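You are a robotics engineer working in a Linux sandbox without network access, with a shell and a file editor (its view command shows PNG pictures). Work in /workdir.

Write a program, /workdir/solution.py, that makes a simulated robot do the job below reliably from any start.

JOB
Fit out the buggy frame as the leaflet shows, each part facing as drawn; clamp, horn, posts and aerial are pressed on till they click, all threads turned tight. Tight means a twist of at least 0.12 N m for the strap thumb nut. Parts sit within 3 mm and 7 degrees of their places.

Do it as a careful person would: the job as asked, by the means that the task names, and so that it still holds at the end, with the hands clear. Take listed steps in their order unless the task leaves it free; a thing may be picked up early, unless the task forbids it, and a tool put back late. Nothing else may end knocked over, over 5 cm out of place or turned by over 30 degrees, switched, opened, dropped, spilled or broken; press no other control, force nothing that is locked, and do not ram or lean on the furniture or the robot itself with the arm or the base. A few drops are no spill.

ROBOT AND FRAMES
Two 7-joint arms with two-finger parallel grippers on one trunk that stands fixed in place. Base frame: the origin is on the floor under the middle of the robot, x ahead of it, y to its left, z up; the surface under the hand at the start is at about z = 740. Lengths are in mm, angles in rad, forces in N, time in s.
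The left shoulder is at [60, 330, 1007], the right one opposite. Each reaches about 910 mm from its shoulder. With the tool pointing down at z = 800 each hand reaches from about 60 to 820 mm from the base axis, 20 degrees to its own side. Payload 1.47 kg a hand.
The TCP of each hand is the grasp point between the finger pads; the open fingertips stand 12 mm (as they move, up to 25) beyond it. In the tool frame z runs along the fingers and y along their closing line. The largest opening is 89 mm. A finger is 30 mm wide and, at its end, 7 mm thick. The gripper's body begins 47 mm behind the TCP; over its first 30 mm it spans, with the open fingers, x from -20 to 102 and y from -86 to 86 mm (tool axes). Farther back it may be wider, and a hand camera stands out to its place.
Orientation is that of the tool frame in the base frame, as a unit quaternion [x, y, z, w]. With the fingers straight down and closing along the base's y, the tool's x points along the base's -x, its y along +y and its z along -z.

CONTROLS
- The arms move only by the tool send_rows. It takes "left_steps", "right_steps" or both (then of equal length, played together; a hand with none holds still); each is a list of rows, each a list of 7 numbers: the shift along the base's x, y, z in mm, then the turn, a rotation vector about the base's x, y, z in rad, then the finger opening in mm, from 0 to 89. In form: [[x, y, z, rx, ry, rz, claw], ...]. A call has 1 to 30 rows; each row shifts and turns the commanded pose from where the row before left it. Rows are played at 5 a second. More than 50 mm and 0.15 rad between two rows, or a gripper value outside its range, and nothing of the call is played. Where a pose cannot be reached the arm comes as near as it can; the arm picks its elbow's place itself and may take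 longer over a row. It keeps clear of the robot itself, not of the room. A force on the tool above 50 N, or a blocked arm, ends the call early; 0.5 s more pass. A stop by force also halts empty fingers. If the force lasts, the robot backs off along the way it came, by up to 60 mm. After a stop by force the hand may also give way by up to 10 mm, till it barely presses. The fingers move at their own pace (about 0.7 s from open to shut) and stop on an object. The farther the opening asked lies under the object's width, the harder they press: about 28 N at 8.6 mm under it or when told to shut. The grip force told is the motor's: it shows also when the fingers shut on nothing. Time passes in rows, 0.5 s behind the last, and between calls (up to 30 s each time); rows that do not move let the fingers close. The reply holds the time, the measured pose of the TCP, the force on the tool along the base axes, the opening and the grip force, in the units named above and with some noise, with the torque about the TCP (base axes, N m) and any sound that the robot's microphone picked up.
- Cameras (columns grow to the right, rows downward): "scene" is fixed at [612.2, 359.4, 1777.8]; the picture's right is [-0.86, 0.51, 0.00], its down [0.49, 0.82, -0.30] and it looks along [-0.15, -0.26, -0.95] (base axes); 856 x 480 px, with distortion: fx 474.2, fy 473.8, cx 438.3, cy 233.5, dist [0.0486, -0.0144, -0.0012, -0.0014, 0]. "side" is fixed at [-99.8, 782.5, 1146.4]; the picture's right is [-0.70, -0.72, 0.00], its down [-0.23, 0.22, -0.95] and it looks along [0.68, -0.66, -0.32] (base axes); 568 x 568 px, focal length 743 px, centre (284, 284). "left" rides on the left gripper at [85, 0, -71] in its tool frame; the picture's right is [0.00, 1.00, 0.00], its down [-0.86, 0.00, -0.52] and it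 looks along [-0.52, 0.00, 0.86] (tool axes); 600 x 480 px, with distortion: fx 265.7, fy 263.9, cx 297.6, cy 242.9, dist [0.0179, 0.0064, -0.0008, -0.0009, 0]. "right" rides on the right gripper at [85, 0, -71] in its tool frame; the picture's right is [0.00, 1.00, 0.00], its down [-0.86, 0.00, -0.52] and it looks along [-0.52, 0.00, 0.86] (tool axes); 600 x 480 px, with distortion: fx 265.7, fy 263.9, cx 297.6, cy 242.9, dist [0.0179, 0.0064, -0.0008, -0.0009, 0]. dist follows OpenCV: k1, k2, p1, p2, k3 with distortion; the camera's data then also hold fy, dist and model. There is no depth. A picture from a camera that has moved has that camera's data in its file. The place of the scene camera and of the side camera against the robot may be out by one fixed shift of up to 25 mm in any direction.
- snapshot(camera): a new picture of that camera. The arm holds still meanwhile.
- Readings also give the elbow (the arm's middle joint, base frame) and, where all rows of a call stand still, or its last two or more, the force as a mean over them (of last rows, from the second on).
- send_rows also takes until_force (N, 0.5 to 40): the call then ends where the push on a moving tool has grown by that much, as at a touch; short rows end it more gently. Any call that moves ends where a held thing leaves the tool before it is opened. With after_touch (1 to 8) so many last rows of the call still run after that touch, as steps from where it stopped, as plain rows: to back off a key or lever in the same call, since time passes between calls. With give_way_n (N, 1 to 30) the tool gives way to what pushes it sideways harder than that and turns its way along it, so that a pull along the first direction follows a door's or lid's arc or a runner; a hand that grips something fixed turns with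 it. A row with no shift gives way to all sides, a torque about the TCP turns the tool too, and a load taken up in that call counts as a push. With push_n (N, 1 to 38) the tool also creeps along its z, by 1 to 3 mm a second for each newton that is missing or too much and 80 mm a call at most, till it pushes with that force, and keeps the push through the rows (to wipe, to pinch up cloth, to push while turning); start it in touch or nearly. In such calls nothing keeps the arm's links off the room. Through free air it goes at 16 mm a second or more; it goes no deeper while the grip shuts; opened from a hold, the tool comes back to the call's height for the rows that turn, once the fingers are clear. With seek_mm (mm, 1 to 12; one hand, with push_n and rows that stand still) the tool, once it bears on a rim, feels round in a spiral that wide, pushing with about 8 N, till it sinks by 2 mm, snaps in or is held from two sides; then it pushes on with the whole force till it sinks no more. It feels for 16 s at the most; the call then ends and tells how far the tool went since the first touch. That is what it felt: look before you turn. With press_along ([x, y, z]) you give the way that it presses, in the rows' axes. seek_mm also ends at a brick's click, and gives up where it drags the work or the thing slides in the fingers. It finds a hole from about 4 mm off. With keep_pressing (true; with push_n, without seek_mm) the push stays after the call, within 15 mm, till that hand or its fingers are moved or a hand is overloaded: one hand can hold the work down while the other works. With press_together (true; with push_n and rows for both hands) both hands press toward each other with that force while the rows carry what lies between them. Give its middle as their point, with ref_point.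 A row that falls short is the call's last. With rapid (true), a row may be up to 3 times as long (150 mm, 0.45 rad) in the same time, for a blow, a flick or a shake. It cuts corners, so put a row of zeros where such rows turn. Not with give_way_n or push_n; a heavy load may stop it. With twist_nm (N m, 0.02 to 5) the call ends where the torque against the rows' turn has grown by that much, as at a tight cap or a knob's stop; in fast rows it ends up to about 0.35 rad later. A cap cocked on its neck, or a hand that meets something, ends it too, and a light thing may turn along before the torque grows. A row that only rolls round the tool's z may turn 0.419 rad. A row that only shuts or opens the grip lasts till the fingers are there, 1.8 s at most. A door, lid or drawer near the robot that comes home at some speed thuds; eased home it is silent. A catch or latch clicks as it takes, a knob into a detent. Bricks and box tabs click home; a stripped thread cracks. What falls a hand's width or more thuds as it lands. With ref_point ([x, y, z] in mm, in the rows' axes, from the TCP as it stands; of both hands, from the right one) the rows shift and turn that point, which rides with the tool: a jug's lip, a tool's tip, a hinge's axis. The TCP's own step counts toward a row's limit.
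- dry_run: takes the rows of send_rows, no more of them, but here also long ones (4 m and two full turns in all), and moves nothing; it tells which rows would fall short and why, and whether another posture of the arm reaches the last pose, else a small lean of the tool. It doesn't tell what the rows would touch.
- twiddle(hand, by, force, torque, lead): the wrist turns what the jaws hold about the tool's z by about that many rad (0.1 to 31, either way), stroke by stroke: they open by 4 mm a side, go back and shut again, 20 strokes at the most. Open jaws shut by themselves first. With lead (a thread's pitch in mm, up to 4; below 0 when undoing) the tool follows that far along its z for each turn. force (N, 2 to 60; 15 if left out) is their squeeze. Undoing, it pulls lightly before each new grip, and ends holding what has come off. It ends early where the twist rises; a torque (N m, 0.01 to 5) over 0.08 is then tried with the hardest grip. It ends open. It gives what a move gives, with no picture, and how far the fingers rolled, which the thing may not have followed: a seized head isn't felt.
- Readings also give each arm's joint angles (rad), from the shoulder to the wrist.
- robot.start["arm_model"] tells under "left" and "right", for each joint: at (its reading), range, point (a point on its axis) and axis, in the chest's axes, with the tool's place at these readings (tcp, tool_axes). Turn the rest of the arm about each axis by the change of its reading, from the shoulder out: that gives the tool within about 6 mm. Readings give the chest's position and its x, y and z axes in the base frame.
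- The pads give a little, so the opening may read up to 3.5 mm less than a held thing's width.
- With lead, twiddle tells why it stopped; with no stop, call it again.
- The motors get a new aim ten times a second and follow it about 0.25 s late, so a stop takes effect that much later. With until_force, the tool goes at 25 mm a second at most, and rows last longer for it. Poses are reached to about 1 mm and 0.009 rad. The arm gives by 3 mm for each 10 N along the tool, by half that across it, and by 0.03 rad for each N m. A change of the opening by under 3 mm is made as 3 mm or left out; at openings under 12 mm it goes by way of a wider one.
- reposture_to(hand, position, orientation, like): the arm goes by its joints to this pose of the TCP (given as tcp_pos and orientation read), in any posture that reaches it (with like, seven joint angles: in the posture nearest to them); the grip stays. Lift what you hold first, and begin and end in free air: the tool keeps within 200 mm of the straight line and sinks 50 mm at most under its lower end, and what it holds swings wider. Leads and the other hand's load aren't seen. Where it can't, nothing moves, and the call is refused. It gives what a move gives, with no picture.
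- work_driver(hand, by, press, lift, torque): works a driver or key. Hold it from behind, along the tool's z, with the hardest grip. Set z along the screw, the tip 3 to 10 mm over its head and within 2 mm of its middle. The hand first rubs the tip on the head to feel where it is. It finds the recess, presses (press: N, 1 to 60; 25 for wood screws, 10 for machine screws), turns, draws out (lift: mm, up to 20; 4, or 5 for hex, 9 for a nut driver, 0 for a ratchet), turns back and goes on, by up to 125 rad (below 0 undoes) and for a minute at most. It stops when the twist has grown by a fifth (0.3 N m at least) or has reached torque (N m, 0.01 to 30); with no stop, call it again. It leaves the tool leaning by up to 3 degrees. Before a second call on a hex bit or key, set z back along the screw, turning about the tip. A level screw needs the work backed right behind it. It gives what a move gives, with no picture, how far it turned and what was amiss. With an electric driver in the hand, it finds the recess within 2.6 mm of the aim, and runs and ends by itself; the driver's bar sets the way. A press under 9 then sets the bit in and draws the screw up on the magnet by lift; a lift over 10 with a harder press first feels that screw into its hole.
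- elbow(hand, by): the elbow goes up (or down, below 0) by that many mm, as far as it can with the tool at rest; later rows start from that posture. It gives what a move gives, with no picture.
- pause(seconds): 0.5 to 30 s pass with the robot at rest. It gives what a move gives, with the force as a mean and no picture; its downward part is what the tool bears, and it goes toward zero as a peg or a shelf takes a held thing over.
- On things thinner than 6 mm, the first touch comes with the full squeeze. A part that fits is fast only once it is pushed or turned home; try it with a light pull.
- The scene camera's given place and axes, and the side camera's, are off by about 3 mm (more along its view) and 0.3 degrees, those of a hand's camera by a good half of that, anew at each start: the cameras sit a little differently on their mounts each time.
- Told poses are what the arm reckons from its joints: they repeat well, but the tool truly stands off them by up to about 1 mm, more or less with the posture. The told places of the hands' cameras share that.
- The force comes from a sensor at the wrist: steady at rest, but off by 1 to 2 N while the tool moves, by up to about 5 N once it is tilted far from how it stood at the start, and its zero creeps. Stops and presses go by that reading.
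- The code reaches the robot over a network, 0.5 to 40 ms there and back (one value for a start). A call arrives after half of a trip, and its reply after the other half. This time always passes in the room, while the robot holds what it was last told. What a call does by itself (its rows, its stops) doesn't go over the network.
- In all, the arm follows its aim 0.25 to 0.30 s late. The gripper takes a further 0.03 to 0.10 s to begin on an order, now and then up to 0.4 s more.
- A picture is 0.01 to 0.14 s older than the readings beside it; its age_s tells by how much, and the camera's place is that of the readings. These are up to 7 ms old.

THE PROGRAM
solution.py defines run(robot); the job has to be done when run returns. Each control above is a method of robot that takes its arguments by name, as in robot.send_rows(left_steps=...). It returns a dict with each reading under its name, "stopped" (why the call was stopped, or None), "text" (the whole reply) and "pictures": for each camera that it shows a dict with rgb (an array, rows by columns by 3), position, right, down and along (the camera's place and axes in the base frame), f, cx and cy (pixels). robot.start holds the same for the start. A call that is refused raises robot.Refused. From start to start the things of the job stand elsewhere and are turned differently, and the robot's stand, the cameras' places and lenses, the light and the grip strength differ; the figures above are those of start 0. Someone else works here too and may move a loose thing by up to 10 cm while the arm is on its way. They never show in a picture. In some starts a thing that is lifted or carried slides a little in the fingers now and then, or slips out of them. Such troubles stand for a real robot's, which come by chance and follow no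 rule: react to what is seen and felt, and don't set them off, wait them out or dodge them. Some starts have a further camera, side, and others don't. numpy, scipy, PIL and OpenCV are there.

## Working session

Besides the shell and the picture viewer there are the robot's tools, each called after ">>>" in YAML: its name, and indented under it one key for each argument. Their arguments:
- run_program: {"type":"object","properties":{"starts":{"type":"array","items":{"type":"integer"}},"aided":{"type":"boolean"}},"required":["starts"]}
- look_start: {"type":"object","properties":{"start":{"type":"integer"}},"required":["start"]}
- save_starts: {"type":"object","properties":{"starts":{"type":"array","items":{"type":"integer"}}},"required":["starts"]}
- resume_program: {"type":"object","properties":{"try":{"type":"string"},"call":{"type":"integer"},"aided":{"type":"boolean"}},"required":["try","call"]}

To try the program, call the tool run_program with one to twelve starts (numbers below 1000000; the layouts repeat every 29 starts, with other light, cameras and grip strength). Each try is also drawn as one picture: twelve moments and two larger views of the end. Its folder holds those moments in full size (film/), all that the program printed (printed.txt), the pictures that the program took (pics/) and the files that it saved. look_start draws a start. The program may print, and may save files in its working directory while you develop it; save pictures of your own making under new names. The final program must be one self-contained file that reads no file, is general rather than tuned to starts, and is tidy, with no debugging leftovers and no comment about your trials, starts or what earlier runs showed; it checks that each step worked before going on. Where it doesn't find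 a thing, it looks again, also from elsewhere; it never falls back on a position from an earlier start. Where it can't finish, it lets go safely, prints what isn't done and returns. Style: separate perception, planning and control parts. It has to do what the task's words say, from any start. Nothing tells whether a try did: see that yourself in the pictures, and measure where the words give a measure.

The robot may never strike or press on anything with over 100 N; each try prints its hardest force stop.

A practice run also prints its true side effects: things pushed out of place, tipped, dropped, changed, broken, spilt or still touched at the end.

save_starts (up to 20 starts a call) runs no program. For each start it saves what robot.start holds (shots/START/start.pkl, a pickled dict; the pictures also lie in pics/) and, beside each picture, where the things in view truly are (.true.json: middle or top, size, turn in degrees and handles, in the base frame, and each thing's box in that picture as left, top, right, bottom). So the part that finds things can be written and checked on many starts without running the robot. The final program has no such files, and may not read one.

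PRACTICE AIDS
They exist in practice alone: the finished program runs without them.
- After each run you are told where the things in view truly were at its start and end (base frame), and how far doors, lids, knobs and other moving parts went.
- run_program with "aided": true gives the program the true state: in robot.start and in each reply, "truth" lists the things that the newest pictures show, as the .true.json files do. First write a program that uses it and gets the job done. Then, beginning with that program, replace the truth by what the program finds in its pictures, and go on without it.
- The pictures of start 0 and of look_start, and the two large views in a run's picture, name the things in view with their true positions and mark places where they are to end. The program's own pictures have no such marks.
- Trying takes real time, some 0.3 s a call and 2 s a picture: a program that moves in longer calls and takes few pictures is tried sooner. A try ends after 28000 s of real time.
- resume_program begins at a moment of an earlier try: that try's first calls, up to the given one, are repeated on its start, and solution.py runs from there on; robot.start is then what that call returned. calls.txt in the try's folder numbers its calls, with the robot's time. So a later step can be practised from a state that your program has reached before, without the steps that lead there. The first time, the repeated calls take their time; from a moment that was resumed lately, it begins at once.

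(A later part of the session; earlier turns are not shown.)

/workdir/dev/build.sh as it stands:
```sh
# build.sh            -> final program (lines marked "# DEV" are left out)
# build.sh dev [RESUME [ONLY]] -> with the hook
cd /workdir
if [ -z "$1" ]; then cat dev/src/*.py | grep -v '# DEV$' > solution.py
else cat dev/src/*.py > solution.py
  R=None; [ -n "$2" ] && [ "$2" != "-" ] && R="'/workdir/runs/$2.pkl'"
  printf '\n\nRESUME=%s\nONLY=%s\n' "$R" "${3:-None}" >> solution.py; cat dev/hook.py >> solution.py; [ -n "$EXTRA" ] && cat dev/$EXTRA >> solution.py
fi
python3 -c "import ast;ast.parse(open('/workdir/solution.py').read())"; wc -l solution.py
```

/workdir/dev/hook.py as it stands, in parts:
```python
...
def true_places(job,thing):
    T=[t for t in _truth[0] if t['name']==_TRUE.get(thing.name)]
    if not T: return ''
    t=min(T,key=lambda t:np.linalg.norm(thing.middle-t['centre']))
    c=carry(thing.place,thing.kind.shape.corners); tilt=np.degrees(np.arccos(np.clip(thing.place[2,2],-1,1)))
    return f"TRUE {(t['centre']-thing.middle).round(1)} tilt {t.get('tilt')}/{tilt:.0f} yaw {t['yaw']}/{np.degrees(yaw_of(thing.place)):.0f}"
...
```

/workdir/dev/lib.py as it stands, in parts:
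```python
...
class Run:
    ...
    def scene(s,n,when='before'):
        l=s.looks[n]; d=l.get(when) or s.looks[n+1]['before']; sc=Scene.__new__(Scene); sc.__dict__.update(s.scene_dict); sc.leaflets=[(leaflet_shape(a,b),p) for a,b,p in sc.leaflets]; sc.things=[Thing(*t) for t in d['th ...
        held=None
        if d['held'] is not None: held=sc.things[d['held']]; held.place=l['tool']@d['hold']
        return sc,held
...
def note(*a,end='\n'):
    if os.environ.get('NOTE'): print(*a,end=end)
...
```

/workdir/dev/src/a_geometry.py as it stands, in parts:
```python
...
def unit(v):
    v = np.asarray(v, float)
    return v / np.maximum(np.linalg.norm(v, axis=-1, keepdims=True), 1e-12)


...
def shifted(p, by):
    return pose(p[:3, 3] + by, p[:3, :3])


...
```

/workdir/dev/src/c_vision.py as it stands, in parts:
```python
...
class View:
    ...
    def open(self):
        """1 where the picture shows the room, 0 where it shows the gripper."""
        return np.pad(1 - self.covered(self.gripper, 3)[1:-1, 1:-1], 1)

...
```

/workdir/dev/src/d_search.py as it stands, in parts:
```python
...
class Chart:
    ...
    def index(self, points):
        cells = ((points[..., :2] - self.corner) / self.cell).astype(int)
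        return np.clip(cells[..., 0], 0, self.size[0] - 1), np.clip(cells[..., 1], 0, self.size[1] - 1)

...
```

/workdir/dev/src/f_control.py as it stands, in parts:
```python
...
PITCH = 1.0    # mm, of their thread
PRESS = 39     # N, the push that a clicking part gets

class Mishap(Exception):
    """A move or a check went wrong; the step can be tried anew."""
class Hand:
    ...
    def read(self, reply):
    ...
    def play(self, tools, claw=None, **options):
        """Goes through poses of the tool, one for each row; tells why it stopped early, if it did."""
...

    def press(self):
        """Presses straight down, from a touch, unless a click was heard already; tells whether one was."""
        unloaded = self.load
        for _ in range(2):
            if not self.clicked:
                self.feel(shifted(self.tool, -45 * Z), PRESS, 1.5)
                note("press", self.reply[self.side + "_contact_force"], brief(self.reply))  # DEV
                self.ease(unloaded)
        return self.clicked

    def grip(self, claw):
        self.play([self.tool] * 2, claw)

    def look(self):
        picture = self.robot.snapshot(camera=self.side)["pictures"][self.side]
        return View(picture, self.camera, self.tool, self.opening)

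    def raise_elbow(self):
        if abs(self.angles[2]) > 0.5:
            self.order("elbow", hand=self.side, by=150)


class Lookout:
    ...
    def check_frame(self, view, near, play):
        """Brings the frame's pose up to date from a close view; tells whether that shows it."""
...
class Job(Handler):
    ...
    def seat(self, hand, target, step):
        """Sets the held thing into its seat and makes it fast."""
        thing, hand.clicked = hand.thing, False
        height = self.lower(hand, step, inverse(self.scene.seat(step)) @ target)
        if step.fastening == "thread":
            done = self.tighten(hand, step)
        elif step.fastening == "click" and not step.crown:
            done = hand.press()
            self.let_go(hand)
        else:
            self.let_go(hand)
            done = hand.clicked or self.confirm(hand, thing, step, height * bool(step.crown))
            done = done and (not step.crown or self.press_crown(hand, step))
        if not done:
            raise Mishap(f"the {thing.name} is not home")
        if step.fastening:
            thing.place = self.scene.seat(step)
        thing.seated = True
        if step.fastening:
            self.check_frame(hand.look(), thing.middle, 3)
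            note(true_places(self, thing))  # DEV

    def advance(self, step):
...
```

```bash
cd /workdir; cat dev/src/c_vision.py; ls runs | tail -8; cat runs/028*/log.txt | grep -A22 'press lean' | head -80
```

```text
# ======================================================================================
# Perception
# ======================================================================================

class Camera:
    """A hand's camera: where it sits on the tool, and how it shows the table's colour."""

    def __init__(self):
        self.mount = pose((85, 0, -70.7), turn(-0.5433 * Y) @ turn(np.pi / 2 * Z))
        self.table = np.array([157.0, 140.0, 108.0])
        self.window = 0.13

    def balanced(self, rgb):
        """The picture with the table top brought to its usual colour."""
        some = rgb[:440:4, ::4].reshape(-1, 3) + 1.0
        off = np.abs(some / some[:, 1:2] - self.table / self.table[1]).max(1)
        table = some[(off < self.window) & (some[:, 1] > 70)]
        if len(table) > 300:
            brightness = np.median(table[:, 1])
            if self.window > 0.1:
                self.table, self.window = np.median(table, 0), 0.05
            self.table = self.table * brightness / self.table[1]
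        return (rgb * (COLOURS[0] / self.table)).astype(np.float32)

    def calibrate(self, views):
        """Finds the camera's true place from the outline of the open fingers in its views."""
        fingers = merged(gripper_bodies(np.eye(4), np.mean([view.opening for view in views])))
        still = [copy.copy(view) for view in views]
        for view in still:
            view.place = self.mount
        fit = fit_pose(fingers, np.eye(4), still, (2.5, 2.5, 2.5, 0.003, 0.003, 0.003),
                       pivot=self.mount[:3, 3], reach=14)
        self.mount = inverse(fit.place) @ self.mount
        for view in views:
            view.place = view.tool @ self.mount
        return fit


def colour_distance(rgb, name):
    """How far pixels are from a colour of the palette, allowing for shade and, if it is vivid, for sheen."""
    colour, darkest, brightest = PALETTE[name]
    colour, sheen = np.float32(colour), 0
    if name in VIVID:
        pale = 1 - colour * colour.sum() / (colour @ colour)
        sheen = np.clip(rgb @ (pale / (pale @ pale)), 0, 50)
        rgb = rgb - sheen[..., None]
    miss = rgb - np.clip(rgb @ (colour / (colour @ colour)), darkest, brightest)[..., None] * colour
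    return np.sqrt(np.einsum("ijk,ijk->ij", miss, miss)) + 0.2 * sheen


class View:
    """One picture of a hand's camera, with that camera's place and the gripper before it."""

    def __init__(self, picture, camera, tool, opening):
        self.rgb = camera.balanced(np.asarray(picture["rgb"]))
        self.focal = np.array([picture["f"], picture.get("fy", picture["f"])])
        self.centre = np.array([picture["cx"], picture["cy"]])
        self.lens = np.array(picture.get("dist", np.zeros(5)), float)
        self.tool = tool
        self.place = self.tool @ camera.mount
        self.opening = opening
        self.gripper = gripper_bodies(self.tool, opening)

    @property
    def eye(self):
        return self.place[:3, 3]

    def project(self, points):
        local = (points - self.eye) @ self.place[:3, :3]
        depth = np.maximum(local[..., 2], 1.0)
        x, y = local[..., 0] / depth, local[..., 1] / depth
        k1, k2, p1, p2, k3 = self.lens
        r2 = np.minimum(x * x + y * y, 3.0)
        radial = 1 + r2 * (k1 + r2 * (k2 + r2 * k3))
        bent = np.stack([x * radial + 2 * p1 * x * y + p2 * (r2 + 2 * x * x),
                         y * radial + 2 * p2 * x * y + p1 * (r2 + 2 * y * y)], -1)
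        return bent * self.focal + self.centre

    def rays(self, pixels):
        plain = ((np.asarray(pixels, float) - self.centre) / self.focal).reshape(-1, 1, 2)
        plain = cv2.undistortPoints(plain, np.eye(3), self.lens).reshape(-1, 2)
        return unit(np.c_[plain, np.ones(len(plain))]) @ self.place[:3, :3].T

    def on_level(self, pixels, height):
        rays = self.rays(pixels)
        return self.eye + rays * ((height - self.eye[2]) / np.minimum(rays[:, 2], -1e-3))[:, None]

    def holds(self, pixels, margin=2):
        size = np.array(self.rgb.shape[1::-1])
        return np.all((pixels >= margin) & (pixels <= size - 1 - margin), -1)

    def sample(self, pixels, image=None, mode=cv2.INTER_CUBIC):
        pixels = np.asarray(pixels, np.float32)
        return cv2.remap(self.rgb if image is None else image, pixels[..., 0], pixels[..., 1], mode,
                         borderMode=cv2.BORDER_REPLICATE)

    def covered(self, bodies, margin, colours=PALETTE):
        """The pixels that these colours of the bodies (shape, pose) cover, and so many more round them."""
        mask = np.zeros(self.rgb.shape[:2], np.uint8)
        for shape, place in bodies:
            for solid in shape.solids:
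                corners = carry(place, np.vstack([solid.bottom, solid.top]))
                corners = corners[(corners - self.eye) @ self.place[:3, 2] > 3]
                if len(corners) and solid.colour in colours:
                    hull = cv2.convexHull(np.clip(self.project(corners), -9999, 9999).astype(np.int32))
                    cv2.fillConvexPoly(mask, hull, 1)
        return cv2.dilate(mask, np.ones((2 * margin + 1,) * 2, np.uint8)).astype(np.float32)

    def open(self):
        """1 where the picture shows the room, 0 where it shows the gripper."""
        return np.pad(1 - self.covered(self.gripper, 3)[1:-1, 1:-1], 1)

    def _matches(self):
        smooth = cv2.GaussianBlur(self.rgb, (0, 0), 0.6)
        distances = [colour_distance(smooth, name) for name in PALETTE]
        nearest, softness = functools.reduce(np.minimum, distances), 3 + 0.045 * smooth.max(-1)
        return {name: np.uint8(255 * np.exp((nearest - distance) / softness))
                for name, distance in zip(PALETTE, distances)}

    def match(self, name):
        """How much each pixel looks like a colour of the palette, from 0 to 1."""
        return self._matches[name] * np.float32(1 / 255)

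    def read(self, image, points):
        """The values of an image of this view at a grid of points in the room."""
        return self.sample(self.project(points), image, cv2.INTER_LINEAR)


def cast(bodies, origin, rays):
    """First hits of rays on bodies (shape, pose): distance, colour and the body's number."""
    depth = np.full(len(rays), np.inf)
    colour, body = np.zeros(len(rays), int), np.full(len(rays), -1)
    for index, (shape, place) in enumerate(bodies):
        to = carry(place, shape.middle) - origin
        if (to @ to - np.maximum(rays @ to, 0) ** 2 < shape.radius ** 2).any():
            hit, solid = shape.cast(carry(inverse(place), origin), rays @ place[:3, :3])
            first = hit < depth
            depth[first], colour[first], body[first] = hit[first], shape.colours[solid[first]], index
    return depth, colour, body


class Outline:
    """The points of a shape's outline that a view shows, and the colour step across each."""

    def __init__(self, view, shape, place, others, most=700):
        eye = carry(inverse(place), view.eye)
        fronts = [((eye - shape.edge_points) * face).sum(1) > 0 for face in shape.edge_faces]
        chosen = np.flatnonzero(fronts[0] != fronts[1])
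        chosen = chosen[view.holds(view.project(carry(place, shape.edge_points[chosen])), 4)]
        if len(chosen) > 2 * most:
            chosen = chosen[np.linspace(0, len(chosen) - 1, 2 * most).astype(int)]
        local = shape.edge_points[chosen]
        points, runs = carry(place, local), shape.edge_runs[chosen] @ place[:3, :3].T
        pixels = view.project(points)
        along = unit(view.project(points + 0.1 * runs) - pixels)
        across = np.c_[along[:, 1], -along[:, 0]]
        sights = unit(points - view.eye)
        outward = unit(np.cross(runs, sights))
        bulge = (shape.edge_faces[0][chosen] + shape.edge_faces[1][chosen]) @ place[:3, :3].T
        outward *= np.sign((outward * bulge).sum(1))[:, None]
        across *= np.sign(((view.project(points + 0.1 * outward) - pixels) * across).sum(1))[:, None]
        distance = np.linalg.norm(points - view.eye, axis=1)
        pixel = (distance / view.focal[0])[:, None]
        rays = [unit(points + side * pixel * outward - view.eye) for side in (-0.3, 0.3, -1.2, 1.6)]
        depth, colour, body = [a.reshape(4, -1) for a in
                               cast([(shape, place)] + list(others), view.eye, np.vstack(rays))]
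        keep = ((body[0] == 0) & (colour[0] == shape.colours[shape.edge_solids[chosen]])
                & (depth[0] > distance - 2.5) & (depth[1] > distance - 1.5)
                & (colour[0] == colour[2]) & (colour[1] == colour[3]))
        step = (COLOURS[colour[0]] - COLOURS[colour[1]]) @ CONTRAST.T
        size = np.linalg.norm(step, axis=1)
        keep &= size > 25
        rounding = shape.rounding * ((shape.highs - shape.lows).min(1) > 5)[shape.edge_solids[chosen]]
        inset = rounding * np.maximum(2 * (outward * bulge).sum(1) / (bulge * bulge).sum(1) - 1, 0)
        points -= inset[:, None] * outward
        self.view, self.across = view, across[keep]
        self.local, self.pixels = carry(inverse(place), points[keep]), view.project(points[keep])
        self.filter = (step[keep] / size[keep, None] ** 2) @ CONTRAST
        self.size = size[keep]

    def strengths(self, reach):
        """How well the picture shows each colour step, at half pixels across the outline."""
        steps = np.arange(-2 * reach - 2, 2 * reach + 3) / 2
        along = np.c_[-self.across[:, 1], self.across[:, 0]]
        line = self.pixels[:, None] + steps[:, None] * self.across[:, None]
        colours = sum(self.view.sample(line + side * along[:, None]) for side in (-0.8, 0, 0.8)) / 3
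        profile = np.einsum("nsc,nc->ns", colours, self.filter)
        return (profile[:, :-4] + profile[:, 1:-3] - profile[:, 3:-1] - profile[:, 4:]) / 2

    def offsets(self, strengths, expected, window):
        """The place of the best step near the expected one, and how much it can be trusted."""
        reach = (strengths.shape[1] - 1) / 4
        steps = np.arange(strengths.shape[1]) / 2 - reach
        peaks = np.zeros_like(strengths)
        inner = strengths[:, 1:-1]
        peaks[:, 1:-1] = np.where((inner > strengths[:, :-2]) & (inner >= strengths[:, 2:]), inner, 0)
        best = (peaks * np.exp(-0.5 * ((steps - expected[:, None]) / window) ** 2)).argmax(1)
        best = np.clip(best, 1, len(steps) - 2)
        rows = np.arange(len(best))
        left, mid, right = (strengths[rows, best + k] for k in (-1, 0, 1))
        fine = np.clip(0.5 * (left - right) / np.minimum(left - 2 * mid + right, -1e-6), -1, 1)
        height = peaks[rows, best]
        trust = np.clip((height - 0.08) / 0.2, 0, 1) * np.clip(height * self.size / 25, 0, 1)
        return steps[best] + fine / 2, trust

    def slopes(self, place, pivot, axes):
        """Pixels across the outline for each mm along, and each rad about, the given axes."""
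        points = carry(place, self.local)
        base = self.view.project(points)
        pull = np.stack([((self.view.project(points + 0.01 * a) - base) * self.across).sum(1) * 100
                         for a in np.eye(3)], 1)
        return np.hstack([pull @ axes, np.cross(points - pivot, pull) @ axes])


@dataclass
class Fit:
    place: np.ndarray
    share: float = 0.0  # of the outline that was found where the pose puts it
    count: int = 0      # outline points in view


def fit_pose(shape, start, views, freedom, others=(), axes=np.eye(3), pivot=None, reach=8, slack=0.0):
    """Moves a shape till its outline lies on the edges in the views.

    freedom says how far it may be off along (mm) and about (rad) the three axes, slack by how many
    pixels each view may be off. others holds, for each view, the bodies that may hide it or lie behind it.
    """
    freedom = np.maximum(np.r_[freedom, [slack] * 2 * len(views)], 1e-6)
    pivot = shape.middle if pivot is None else pivot
    views = [copy.copy(view) for view in views]
    place, moved, fit = start, np.zeros(len(freedom)), Fit(start)
    for stage_reach, window in ((reach, 2.0), (4, 1.5), (3, 1.2), (3, 1.0)):
        about = carry(place, pivot)
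        outlines = [Outline(v, shape, place, o) for v, o in zip(views, others or [()] * len(views))]
        slopes = [np.hstack([o.slopes(place, about, axes), np.kron(own, o.across)])
                  for o, own in zip(outlines, np.eye(len(views))) if len(o.local)]
        outlines = [o for o in outlines if len(o.local)]
        if sum(len(o.local) for o in outlines) < 8:
            return Fit(place)
        strengths = [o.strengths(stage_reach) for o in outlines]
        jacobian = np.vstack(slopes)
        step = np.zeros(len(freedom))
        if stage_reach > 4:
            step = best_step(np.vstack(strengths), jacobian, freedom, stage_reach)
        for _ in range(5):
            found = [o.offsets(s, j @ step, window) for o, s, j in zip(outlines, strengths, slopes)]
            offset, trust = (np.hstack(a) for a in zip(*found))
            miss = offset - jacobian @ step
            weight = trust / (1 + (miss / (0.5 * window)) ** 2) ** 2
            weight *= 4 / (1 + len(weight) / 150)
            normal = jacobian.T @ (jacobian * weight[:, None]) + np.diag(freedom ** -2)
            step = np.linalg.solve(normal, jacobian.T @ (weight * offset) - moved / freedom ** 2)
        moved += step
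        place = shifted(turned(place, axes @ step[3:6], about), axes @ step[:3])
        for view, shift in zip(views, step[6:].reshape(-1, 2)):
            view.centre = view.centre + shift
        found = (trust > 0.3) & (np.abs(offset - jacobian @ step) < 1.0)
        fit = Fit(place, found.mean(), len(found))
    return fit


def best_step(strengths, jacobian, freedom, reach):
    """Of a grid of small moves, the one that brings most of the outline onto its edges."""
    if len(strengths) > 300:
        some = np.linspace(0, len(strengths) - 1, 300).astype(int)
        strengths, jacobian = strengths[some], jacobian[some]
    scaled = jacobian * freedom
    _, sizes, ways = np.linalg.svd(scaled / np.sqrt(len(scaled)), full_matrices=False)
    spans = np.minimum(2 * sizes[:3], 0.7 * reach)
    ticks = [np.linspace(-s, s, 2 * int(s / 0.7) + 1) * (s >= 0.7) / max(size, 1e-9)
             for s, size in zip(spans, sizes)]
    grid = np.stack(np.meshgrid(*ticks), -1).reshape(-1, 3) @ ways[:3]
    at = np.rint(2 * (grid @ scaled.T + reach)).astype(int)
    padded = np.pad(np.clip(strengths, 0, 0.45), ((0, 0), (1, 1)))
    scores = padded[np.arange(len(strengths)), np.clip(at + 1, 0, padded.shape[1] - 1)].mean(1)
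    return grid[np.argmax(scores * (1 - 0.02 * (grid ** 2).sum(1)))] * freedom


025_start54
025_start55
025_start56
025_start74
025_start75
027_start100
027_start101
028_start101
press lean 0
  0 d [ 0.2 -0.1 -0.1] f [-1.9 -0.3  6.1] rot 0.1 open 6.6 None None
  1 d [ 0.3 -0.1 -0.1] f [-3.3 -0.8 11.3] rot -0.1 open 6.6 None None
  2 d [ 0.5 -0.2 -0.2] f [-6.1 -1.  17.2] rot -0.1 open 6.6 None None
  3 d [ 1.1 -0.5 -0.7] f [-7.7 -1.2 22.3] rot -0.2 open 6.6 None None
  4 d [ 1.8 -1.3 -2.2] f [-9.7 -2.7 25.7] rot -0.1 open 6.6 snap None
  5 d [ 2.3 -1.3 -3.2] f [-9.3 -3.1 28.6] rot -0.5 open 6.6 None None
  6 d [ 2.8 -1.2 -3.3] f [-12.5  -2.8  34.4] rot -0.4 open 6.6 None None
  7 d [ 3.  -1.3 -3.6] f [-13.5  -2.3  39.3] rot -0.5 open 6.6 None None
  8 d [ 3.3 -1.3 -3.7] f [-15.3  -2.3  43.5] rot -0.5 open 6.6 None None
  back d [ 3.1 -1.4 -3.7] f [-2.9 -2.2 17.3]
  back d [-0.8  0.5 -1.4] f [-0.  -0.9 -3.4]
#26 frame 0.87/679 -2.0 0.7 0.0 | 0.0 -0.1 -0.1; TRUE [-1.1 -0.2  1.6] tilt 0/0 yaw 76.0/-90
<<state14 call 91 clock 161.5 real 135 cpu 29>>
#27 lying 0.81/0 0.8 -0.1 -0.0 | -0.0 0.0 0.9; TRUE [-0.5 -0.3  0.3] tilt 0/0 yaw -91.0/1
== post: right w6.9 last True square True cost -0.2 t=163.4 [0, 0] grip 6.6 False
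#28 firm 0.94/31 -0.2 0.0 0.0 | -0.0 0.2 -0.0; slid 0.94/31 -1.3 0.1 1.1 | 0.0 1.2 -0.0; TRUE [-1.5 -0.3  0.7] tilt 0/0 yaw -91.0/-13
#29 frame 0.84/702 0.3 0.1 -0.1 | 0.0 -0.1 -0.0; firm 0.93/27 -0.1 -0.0 0.0 | 0.1 0.2 -0.0; slid 0.93/27 -0.7 0.0 0.6 | 0.1 0.7 -0.0; TRUE [-1.3  0.6  0.5] tilt 0/1 yaw -123.0/-45
#30 frame 0.84/598 -0.1 -0.0 0.0 | 0.0 -0.0 0.0; firm 0.90/29 0.1 0.0 0.0 | 0.1 -0.1 -0.0; slid 0.90/29 -0.6 0.0 0.6 | 0.1 0.5 -0.0; TRUE [-1.2  0.1  0.3] tilt 0/0 yaw -122.0/-45
down [-0.1 -0.3  2.9] [0.2, 0.1, 0.4]
press lean 0.17
  0 d [ 0.2  0.  -0.1] f [-2.3 -0.2  6.6] rot 0.1 open 6.6 None None
  1 d [ 0.3  0.1 -0.2] f [-4.2 -0.7 12.8] rot 0.1 open 6.6 None None
  2 d [ 0.3  0.2 -0.3] f [-5.4 -1.5 18.2] rot -0.1 open 6.6 None None
  3 d [ 0.4  0.1 -0.4] f [-7.5 -0.1 24.5] rot -0.1 open 6.6 None None
  4 d [ 0.1 -0.1 -1.8] f [-7.9 -1.4 27.6] rot -0.2 open 6.6 snap None
  5 d [ 0.2 -0.2 -2.9] f [-8.8 -0.9 30.6] rot -0.3 open 6.6 None None
  6 d [ 0.2 -0.2 -3. ] f [-10.3  -1.3  36.2] rot -0.4 open 6.6 None None
  7 d [ 0.4 -0.1 -3.3] f [-13.3  -1.4  42.6] rot -0.4 open 6.6 None None
  back d [ 0.2 -0.2 -3.2] f [-3.  -0.7 17.4]
  back d [-1.1  0.1 -1.6] f [ 0.2 -0.1 -3.1]
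#31 frame 0.86/734 -0.5 0.1 -0.1 | 0.0 -0.0 -0.0; TRUE [-0.8 -0.4  1.8] tilt 0/0 yaw -122.0/-90
<<state15 call 118 clock 191.5 real 163 cpu 30>>
#32 lying 0.90/0 1.4 -1.3 0.1 | -0.0 0.0 -2.4; 
== aerial: right w3.0 last True square True cost 4.4 t=193.4 [20, 20] grip 3.1 False
#33 firm 0.94/64 0.6 0.0 -0.0 | 0.0 0.9 -0.1; slid 0.94/62 1.6 -0.0 -2.3 | 0.1 2.1 -0.0; 
#34 frame 0.72/781 -0.6 -0.7 0.0 | 0.0 0.1 -0.1; firm 0.74/65 0.4 -0.2 -0.0 | 0.2 -1.0 -0.1; slid 0.77/61 2.4 0.1 -3.8 | -0.2 0.3 0.0; 
#35 frame 0.68/772 0.1 0.0 -0.0 | -0.0 -0.0 -0.0; firm 0.61/61 0.4 0.2 -0.0 | -0.3 -0.9 0.1; slid 0.48/82 2.8 -0.0 -4.5 | -0.1 0.3 0.0; 
#36 frame 0.65/766 0.1 -0.0 0.0 | 0.0 0.0 0.0; firm 0.59/61 0.3 -0.0 -0.0 | 0.0 -0.8 -0.0; slid 0.46/84 2.6 -0.2 -4.2 | 0.2 0.3 0.0; 
down [ 0.1 -0.3  4.4] [0.2, -0.4, 0.1]
ease 9.2 0.1 [545.8 -40.5 799.5]
ease 2.7 0.1 [544.7 -41.4 799.9]
sought [-0.  -1.5  0.8]
press lean 0.3
  0 d [-0.2  0.  -0.1] f [2.6 1.6 4. ] rot -0.2 open 3.1 None None
  1 d [-0.2  0.1 -0.2] f [1.8 0.7 8.6] rot -0.3 open 3.1 None None
  2 d [-0.2  0.1 -0.4] f [ 0.3  1.5 13.4] rot -0.3 open 3.1 None None
  3 d [ 0.2  0.3 -1.2] f [ 0.6  1.4 16.9] rot -0.2 open 3.1 snap None
  4 d [ 0.1  0.4 -1.3] f [ 0.3  1.  21.4] rot -0.4 open 3.1 None None
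  5 d [-0.   0.4 -1.3] f [ 0.5  1.  25.1] rot -0.5 open 3.1 None None
  6 d [-0.2  0.3 -2. ] f [-2.   0.9 30.2] rot -0.5 open 3.1 None None
  7 d [-0.1  0.4 -3.6] f [-0.7  0.8 31.5] rot -0.7 open 3.1 None None
  8 d [-0.1  0.5 -3.6] f [-1.6  0.3 36.2] rot -0.8 open 3.1 None None
  back d [-0.   0.4 -3.6] f [ 3.4  0.8 13.7]
  back d [-1.8 -1.9 -2.4] f [-0.4 -0.  -3.6]
#37 frame 0.75/752 -0.1 -3.3 -0.1 | -0.0 0.1 -0.6; 
<<state16 call 152 clock 244.8 real 223 cpu 31>>

!! All parts are fitted. (call 153)
```

```bash
cd /workdir; grep -h -A3 '^press \|on crown' runs/027_start101/log.txt | cut -c1-330 | head -60
```

```text
on crown [0.8 0.2 1.1]
press [0.6, -0.3, 0.2] heard: snap / stopped in row 17 (right hand): the force on the tool changed by as much as was asked; the commanded pose now lies on the row's line, as far along as the tool got
pressed True [5.3 0.7 0.5]
#105 frame 0.66/625 0.1 -0.4 -0.1 | -0.1 -0.0 0.0; TRUE [-0.8  1.4  1.8] tilt 0/0 yaw -93.0/-90
<<state5 call 305 clock 542.0 real 455 cpu 87>>
--
on crown [0.1 0.4 1.9]
press [0.3, -0.2, -0.2] heard: snap / stopped in row 17 (right hand): the force on the tool changed by as much as was asked; the commanded pose now lies on the row's line, as far along as the tool got
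pressed True [0.6 1.4 1.2]
#113 frame 0.68/419 2.6 0.8 0.2 | 0.0 0.0 -0.5; TRUE [0.6 0.6 0. ] tilt 0/0 yaw -90.0/-90
<<state6 call 334 clock 588.3 real 498 cpu 88>>
--
press [-3.7, -0.7, 6.0] stopped in row 16 (right hand): the force on the tool changed by as much as was asked; the commanded pose now lies on the row's line, as far along as the tool got
ease 6.0 0.6 [ 502.8 -176.7  813.2]
press [-4.0, -0.5, 6.5] stopped in row 17 (right hand): the force on the tool changed by as much as was asked; the commanded pose now lies on the row's line, as far along as the tool got
ease 6.5 0.6 [ 506.6 -175.8  812.8]

!! post: the post is not home (call 511)
--
press [0.3, 0.1, 0.9] heard: snap / stopped in row 15 (right hand): the force on the tool changed by as much as was asked; the commanded pose now lies on the row's line, as far along as the tool got
#170 frame 0.77/401 -0.3 -0.1 -0.1 | -0.0 0.0 -0.1; TRUE [-0.8 -0.7  1.6] tilt 0/0 yaw 167.0/-92
<<state14 call 533 clock 1179.6 real 1195 cpu 106>>
#171 lying 0.82/0 -0.2 -0.5 -0.0 | -0.0 -0.0 -0.9; TRUE [-0.3 -0.1  0.3] tilt 0/0 yaw -91.0/-0
--
press [-1.2, 0.4, -0.7] heard: snap / stopped in row 15 (right hand): the force on the tool changed by as much as was asked; the commanded pose now lies on the row's line, as far along as the tool got
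#175 frame 0.65/395 -0.1 0.2 -0.0 | -0.0 0.0 -0.1; TRUE [ 0.6 -0.3  1.1] tilt 0/0 yaw 118.0/-92
<<state15 call 552 clock 1205.5 real 1221 cpu 107>>
#176 lying 0.72/0 -2.5 -0.1 0.0 | 0.0 0.0 -2.9; 
--
press [-2.5, -0.9, 3.0] heard: snap / stopped in row 20 (right hand): the force on the tool changed by as much as was asked; the commanded pose now lies on the row's line, as far along as the tool got
#181 frame 0.55/229 4.4 1.6 -0.0 | 0.0 -0.0 1.2; 
<<state16 call 573 clock 1234.7 real 1254 cpu 108>>
```

```bash
cd /workdir; python3 - <<'E'
import re
p='dev/src/f_control.py'; s=open(p).read()
a=s.index('    def press(self):'); b=s.index('    def grip(self, claw):')
s=s[:a]+'''    def press(self):
        """Presses down from a touch till just after a click, or with full force; tells whether it clicked.

        The arm gives outward under such a load, so the aim leans inward, and any drift is steered out.
        """
        start = aim = self.tool[:3, 3]
        unloaded, down = self.load, 0.17 * unit((self.arm.shoulder - start) * (1, 1, 0)) - Z
        for _ in range(16):
            last = self.clicked
            step = (3 if self.load < unloaded + 30 else 1.5) * down + (start - self.tool[:3, 3]) * (0.7, 0.7, 0)
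            aim = aim + step
            if self.play([shifted(self.tool, step)] * 2):
                return self.clicked
            if last or self.load > unloaded + PRESS:
                break
        note("press", (self.tool[:3, 3] - start).round(1), self.reply[self.side + "_contact_force"], self.clicked)  # DEV
        self.play([shifted(self.tool, share * (self.tool[:3, 3] - aim)) for share in (0.4, 0.8, 1, 1)])
        note("eased", (self.tool[:3, 3] - start).round(1), self.reply[self.side + "_contact_force"])  # DEV
        return self.clicked

'''+s[b:]
s=s.replace("PRESS = 39     # N, the push that a clicking part gets","PRESS = 40     # N, the most that a clicking part is pushed with")
s=s.replace('''        if not done:
            raise Mishap(f"the {thing.name} is not home")
        if step.fastening:
            thing.place = self.scene.seat(step)
        thing.seated = True
        if step.fastening:
            self.check_frame(hand.look(), thing.middle, 3)
            note(true_places(self, thing))  # DEV
''','''        thing.seated = done
        if step.fastening:
            if done:
                thing.place = self.scene.seat(step)
            self.check_frame(hand.look(), thing.middle, 3)
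            note(true_places(self, thing))  # DEV
        if not done:
            raise Mishap(f"the {thing.name} is not home")
''')
open(p,'w').write(s)
E
bash dev/build.sh dev; free -m
```

```text
2176 solution.py
               total        used        free      shared  buff/cache   available
Mem:            3984         277        3800          13          62        3707
Swap:              0           0           0
```

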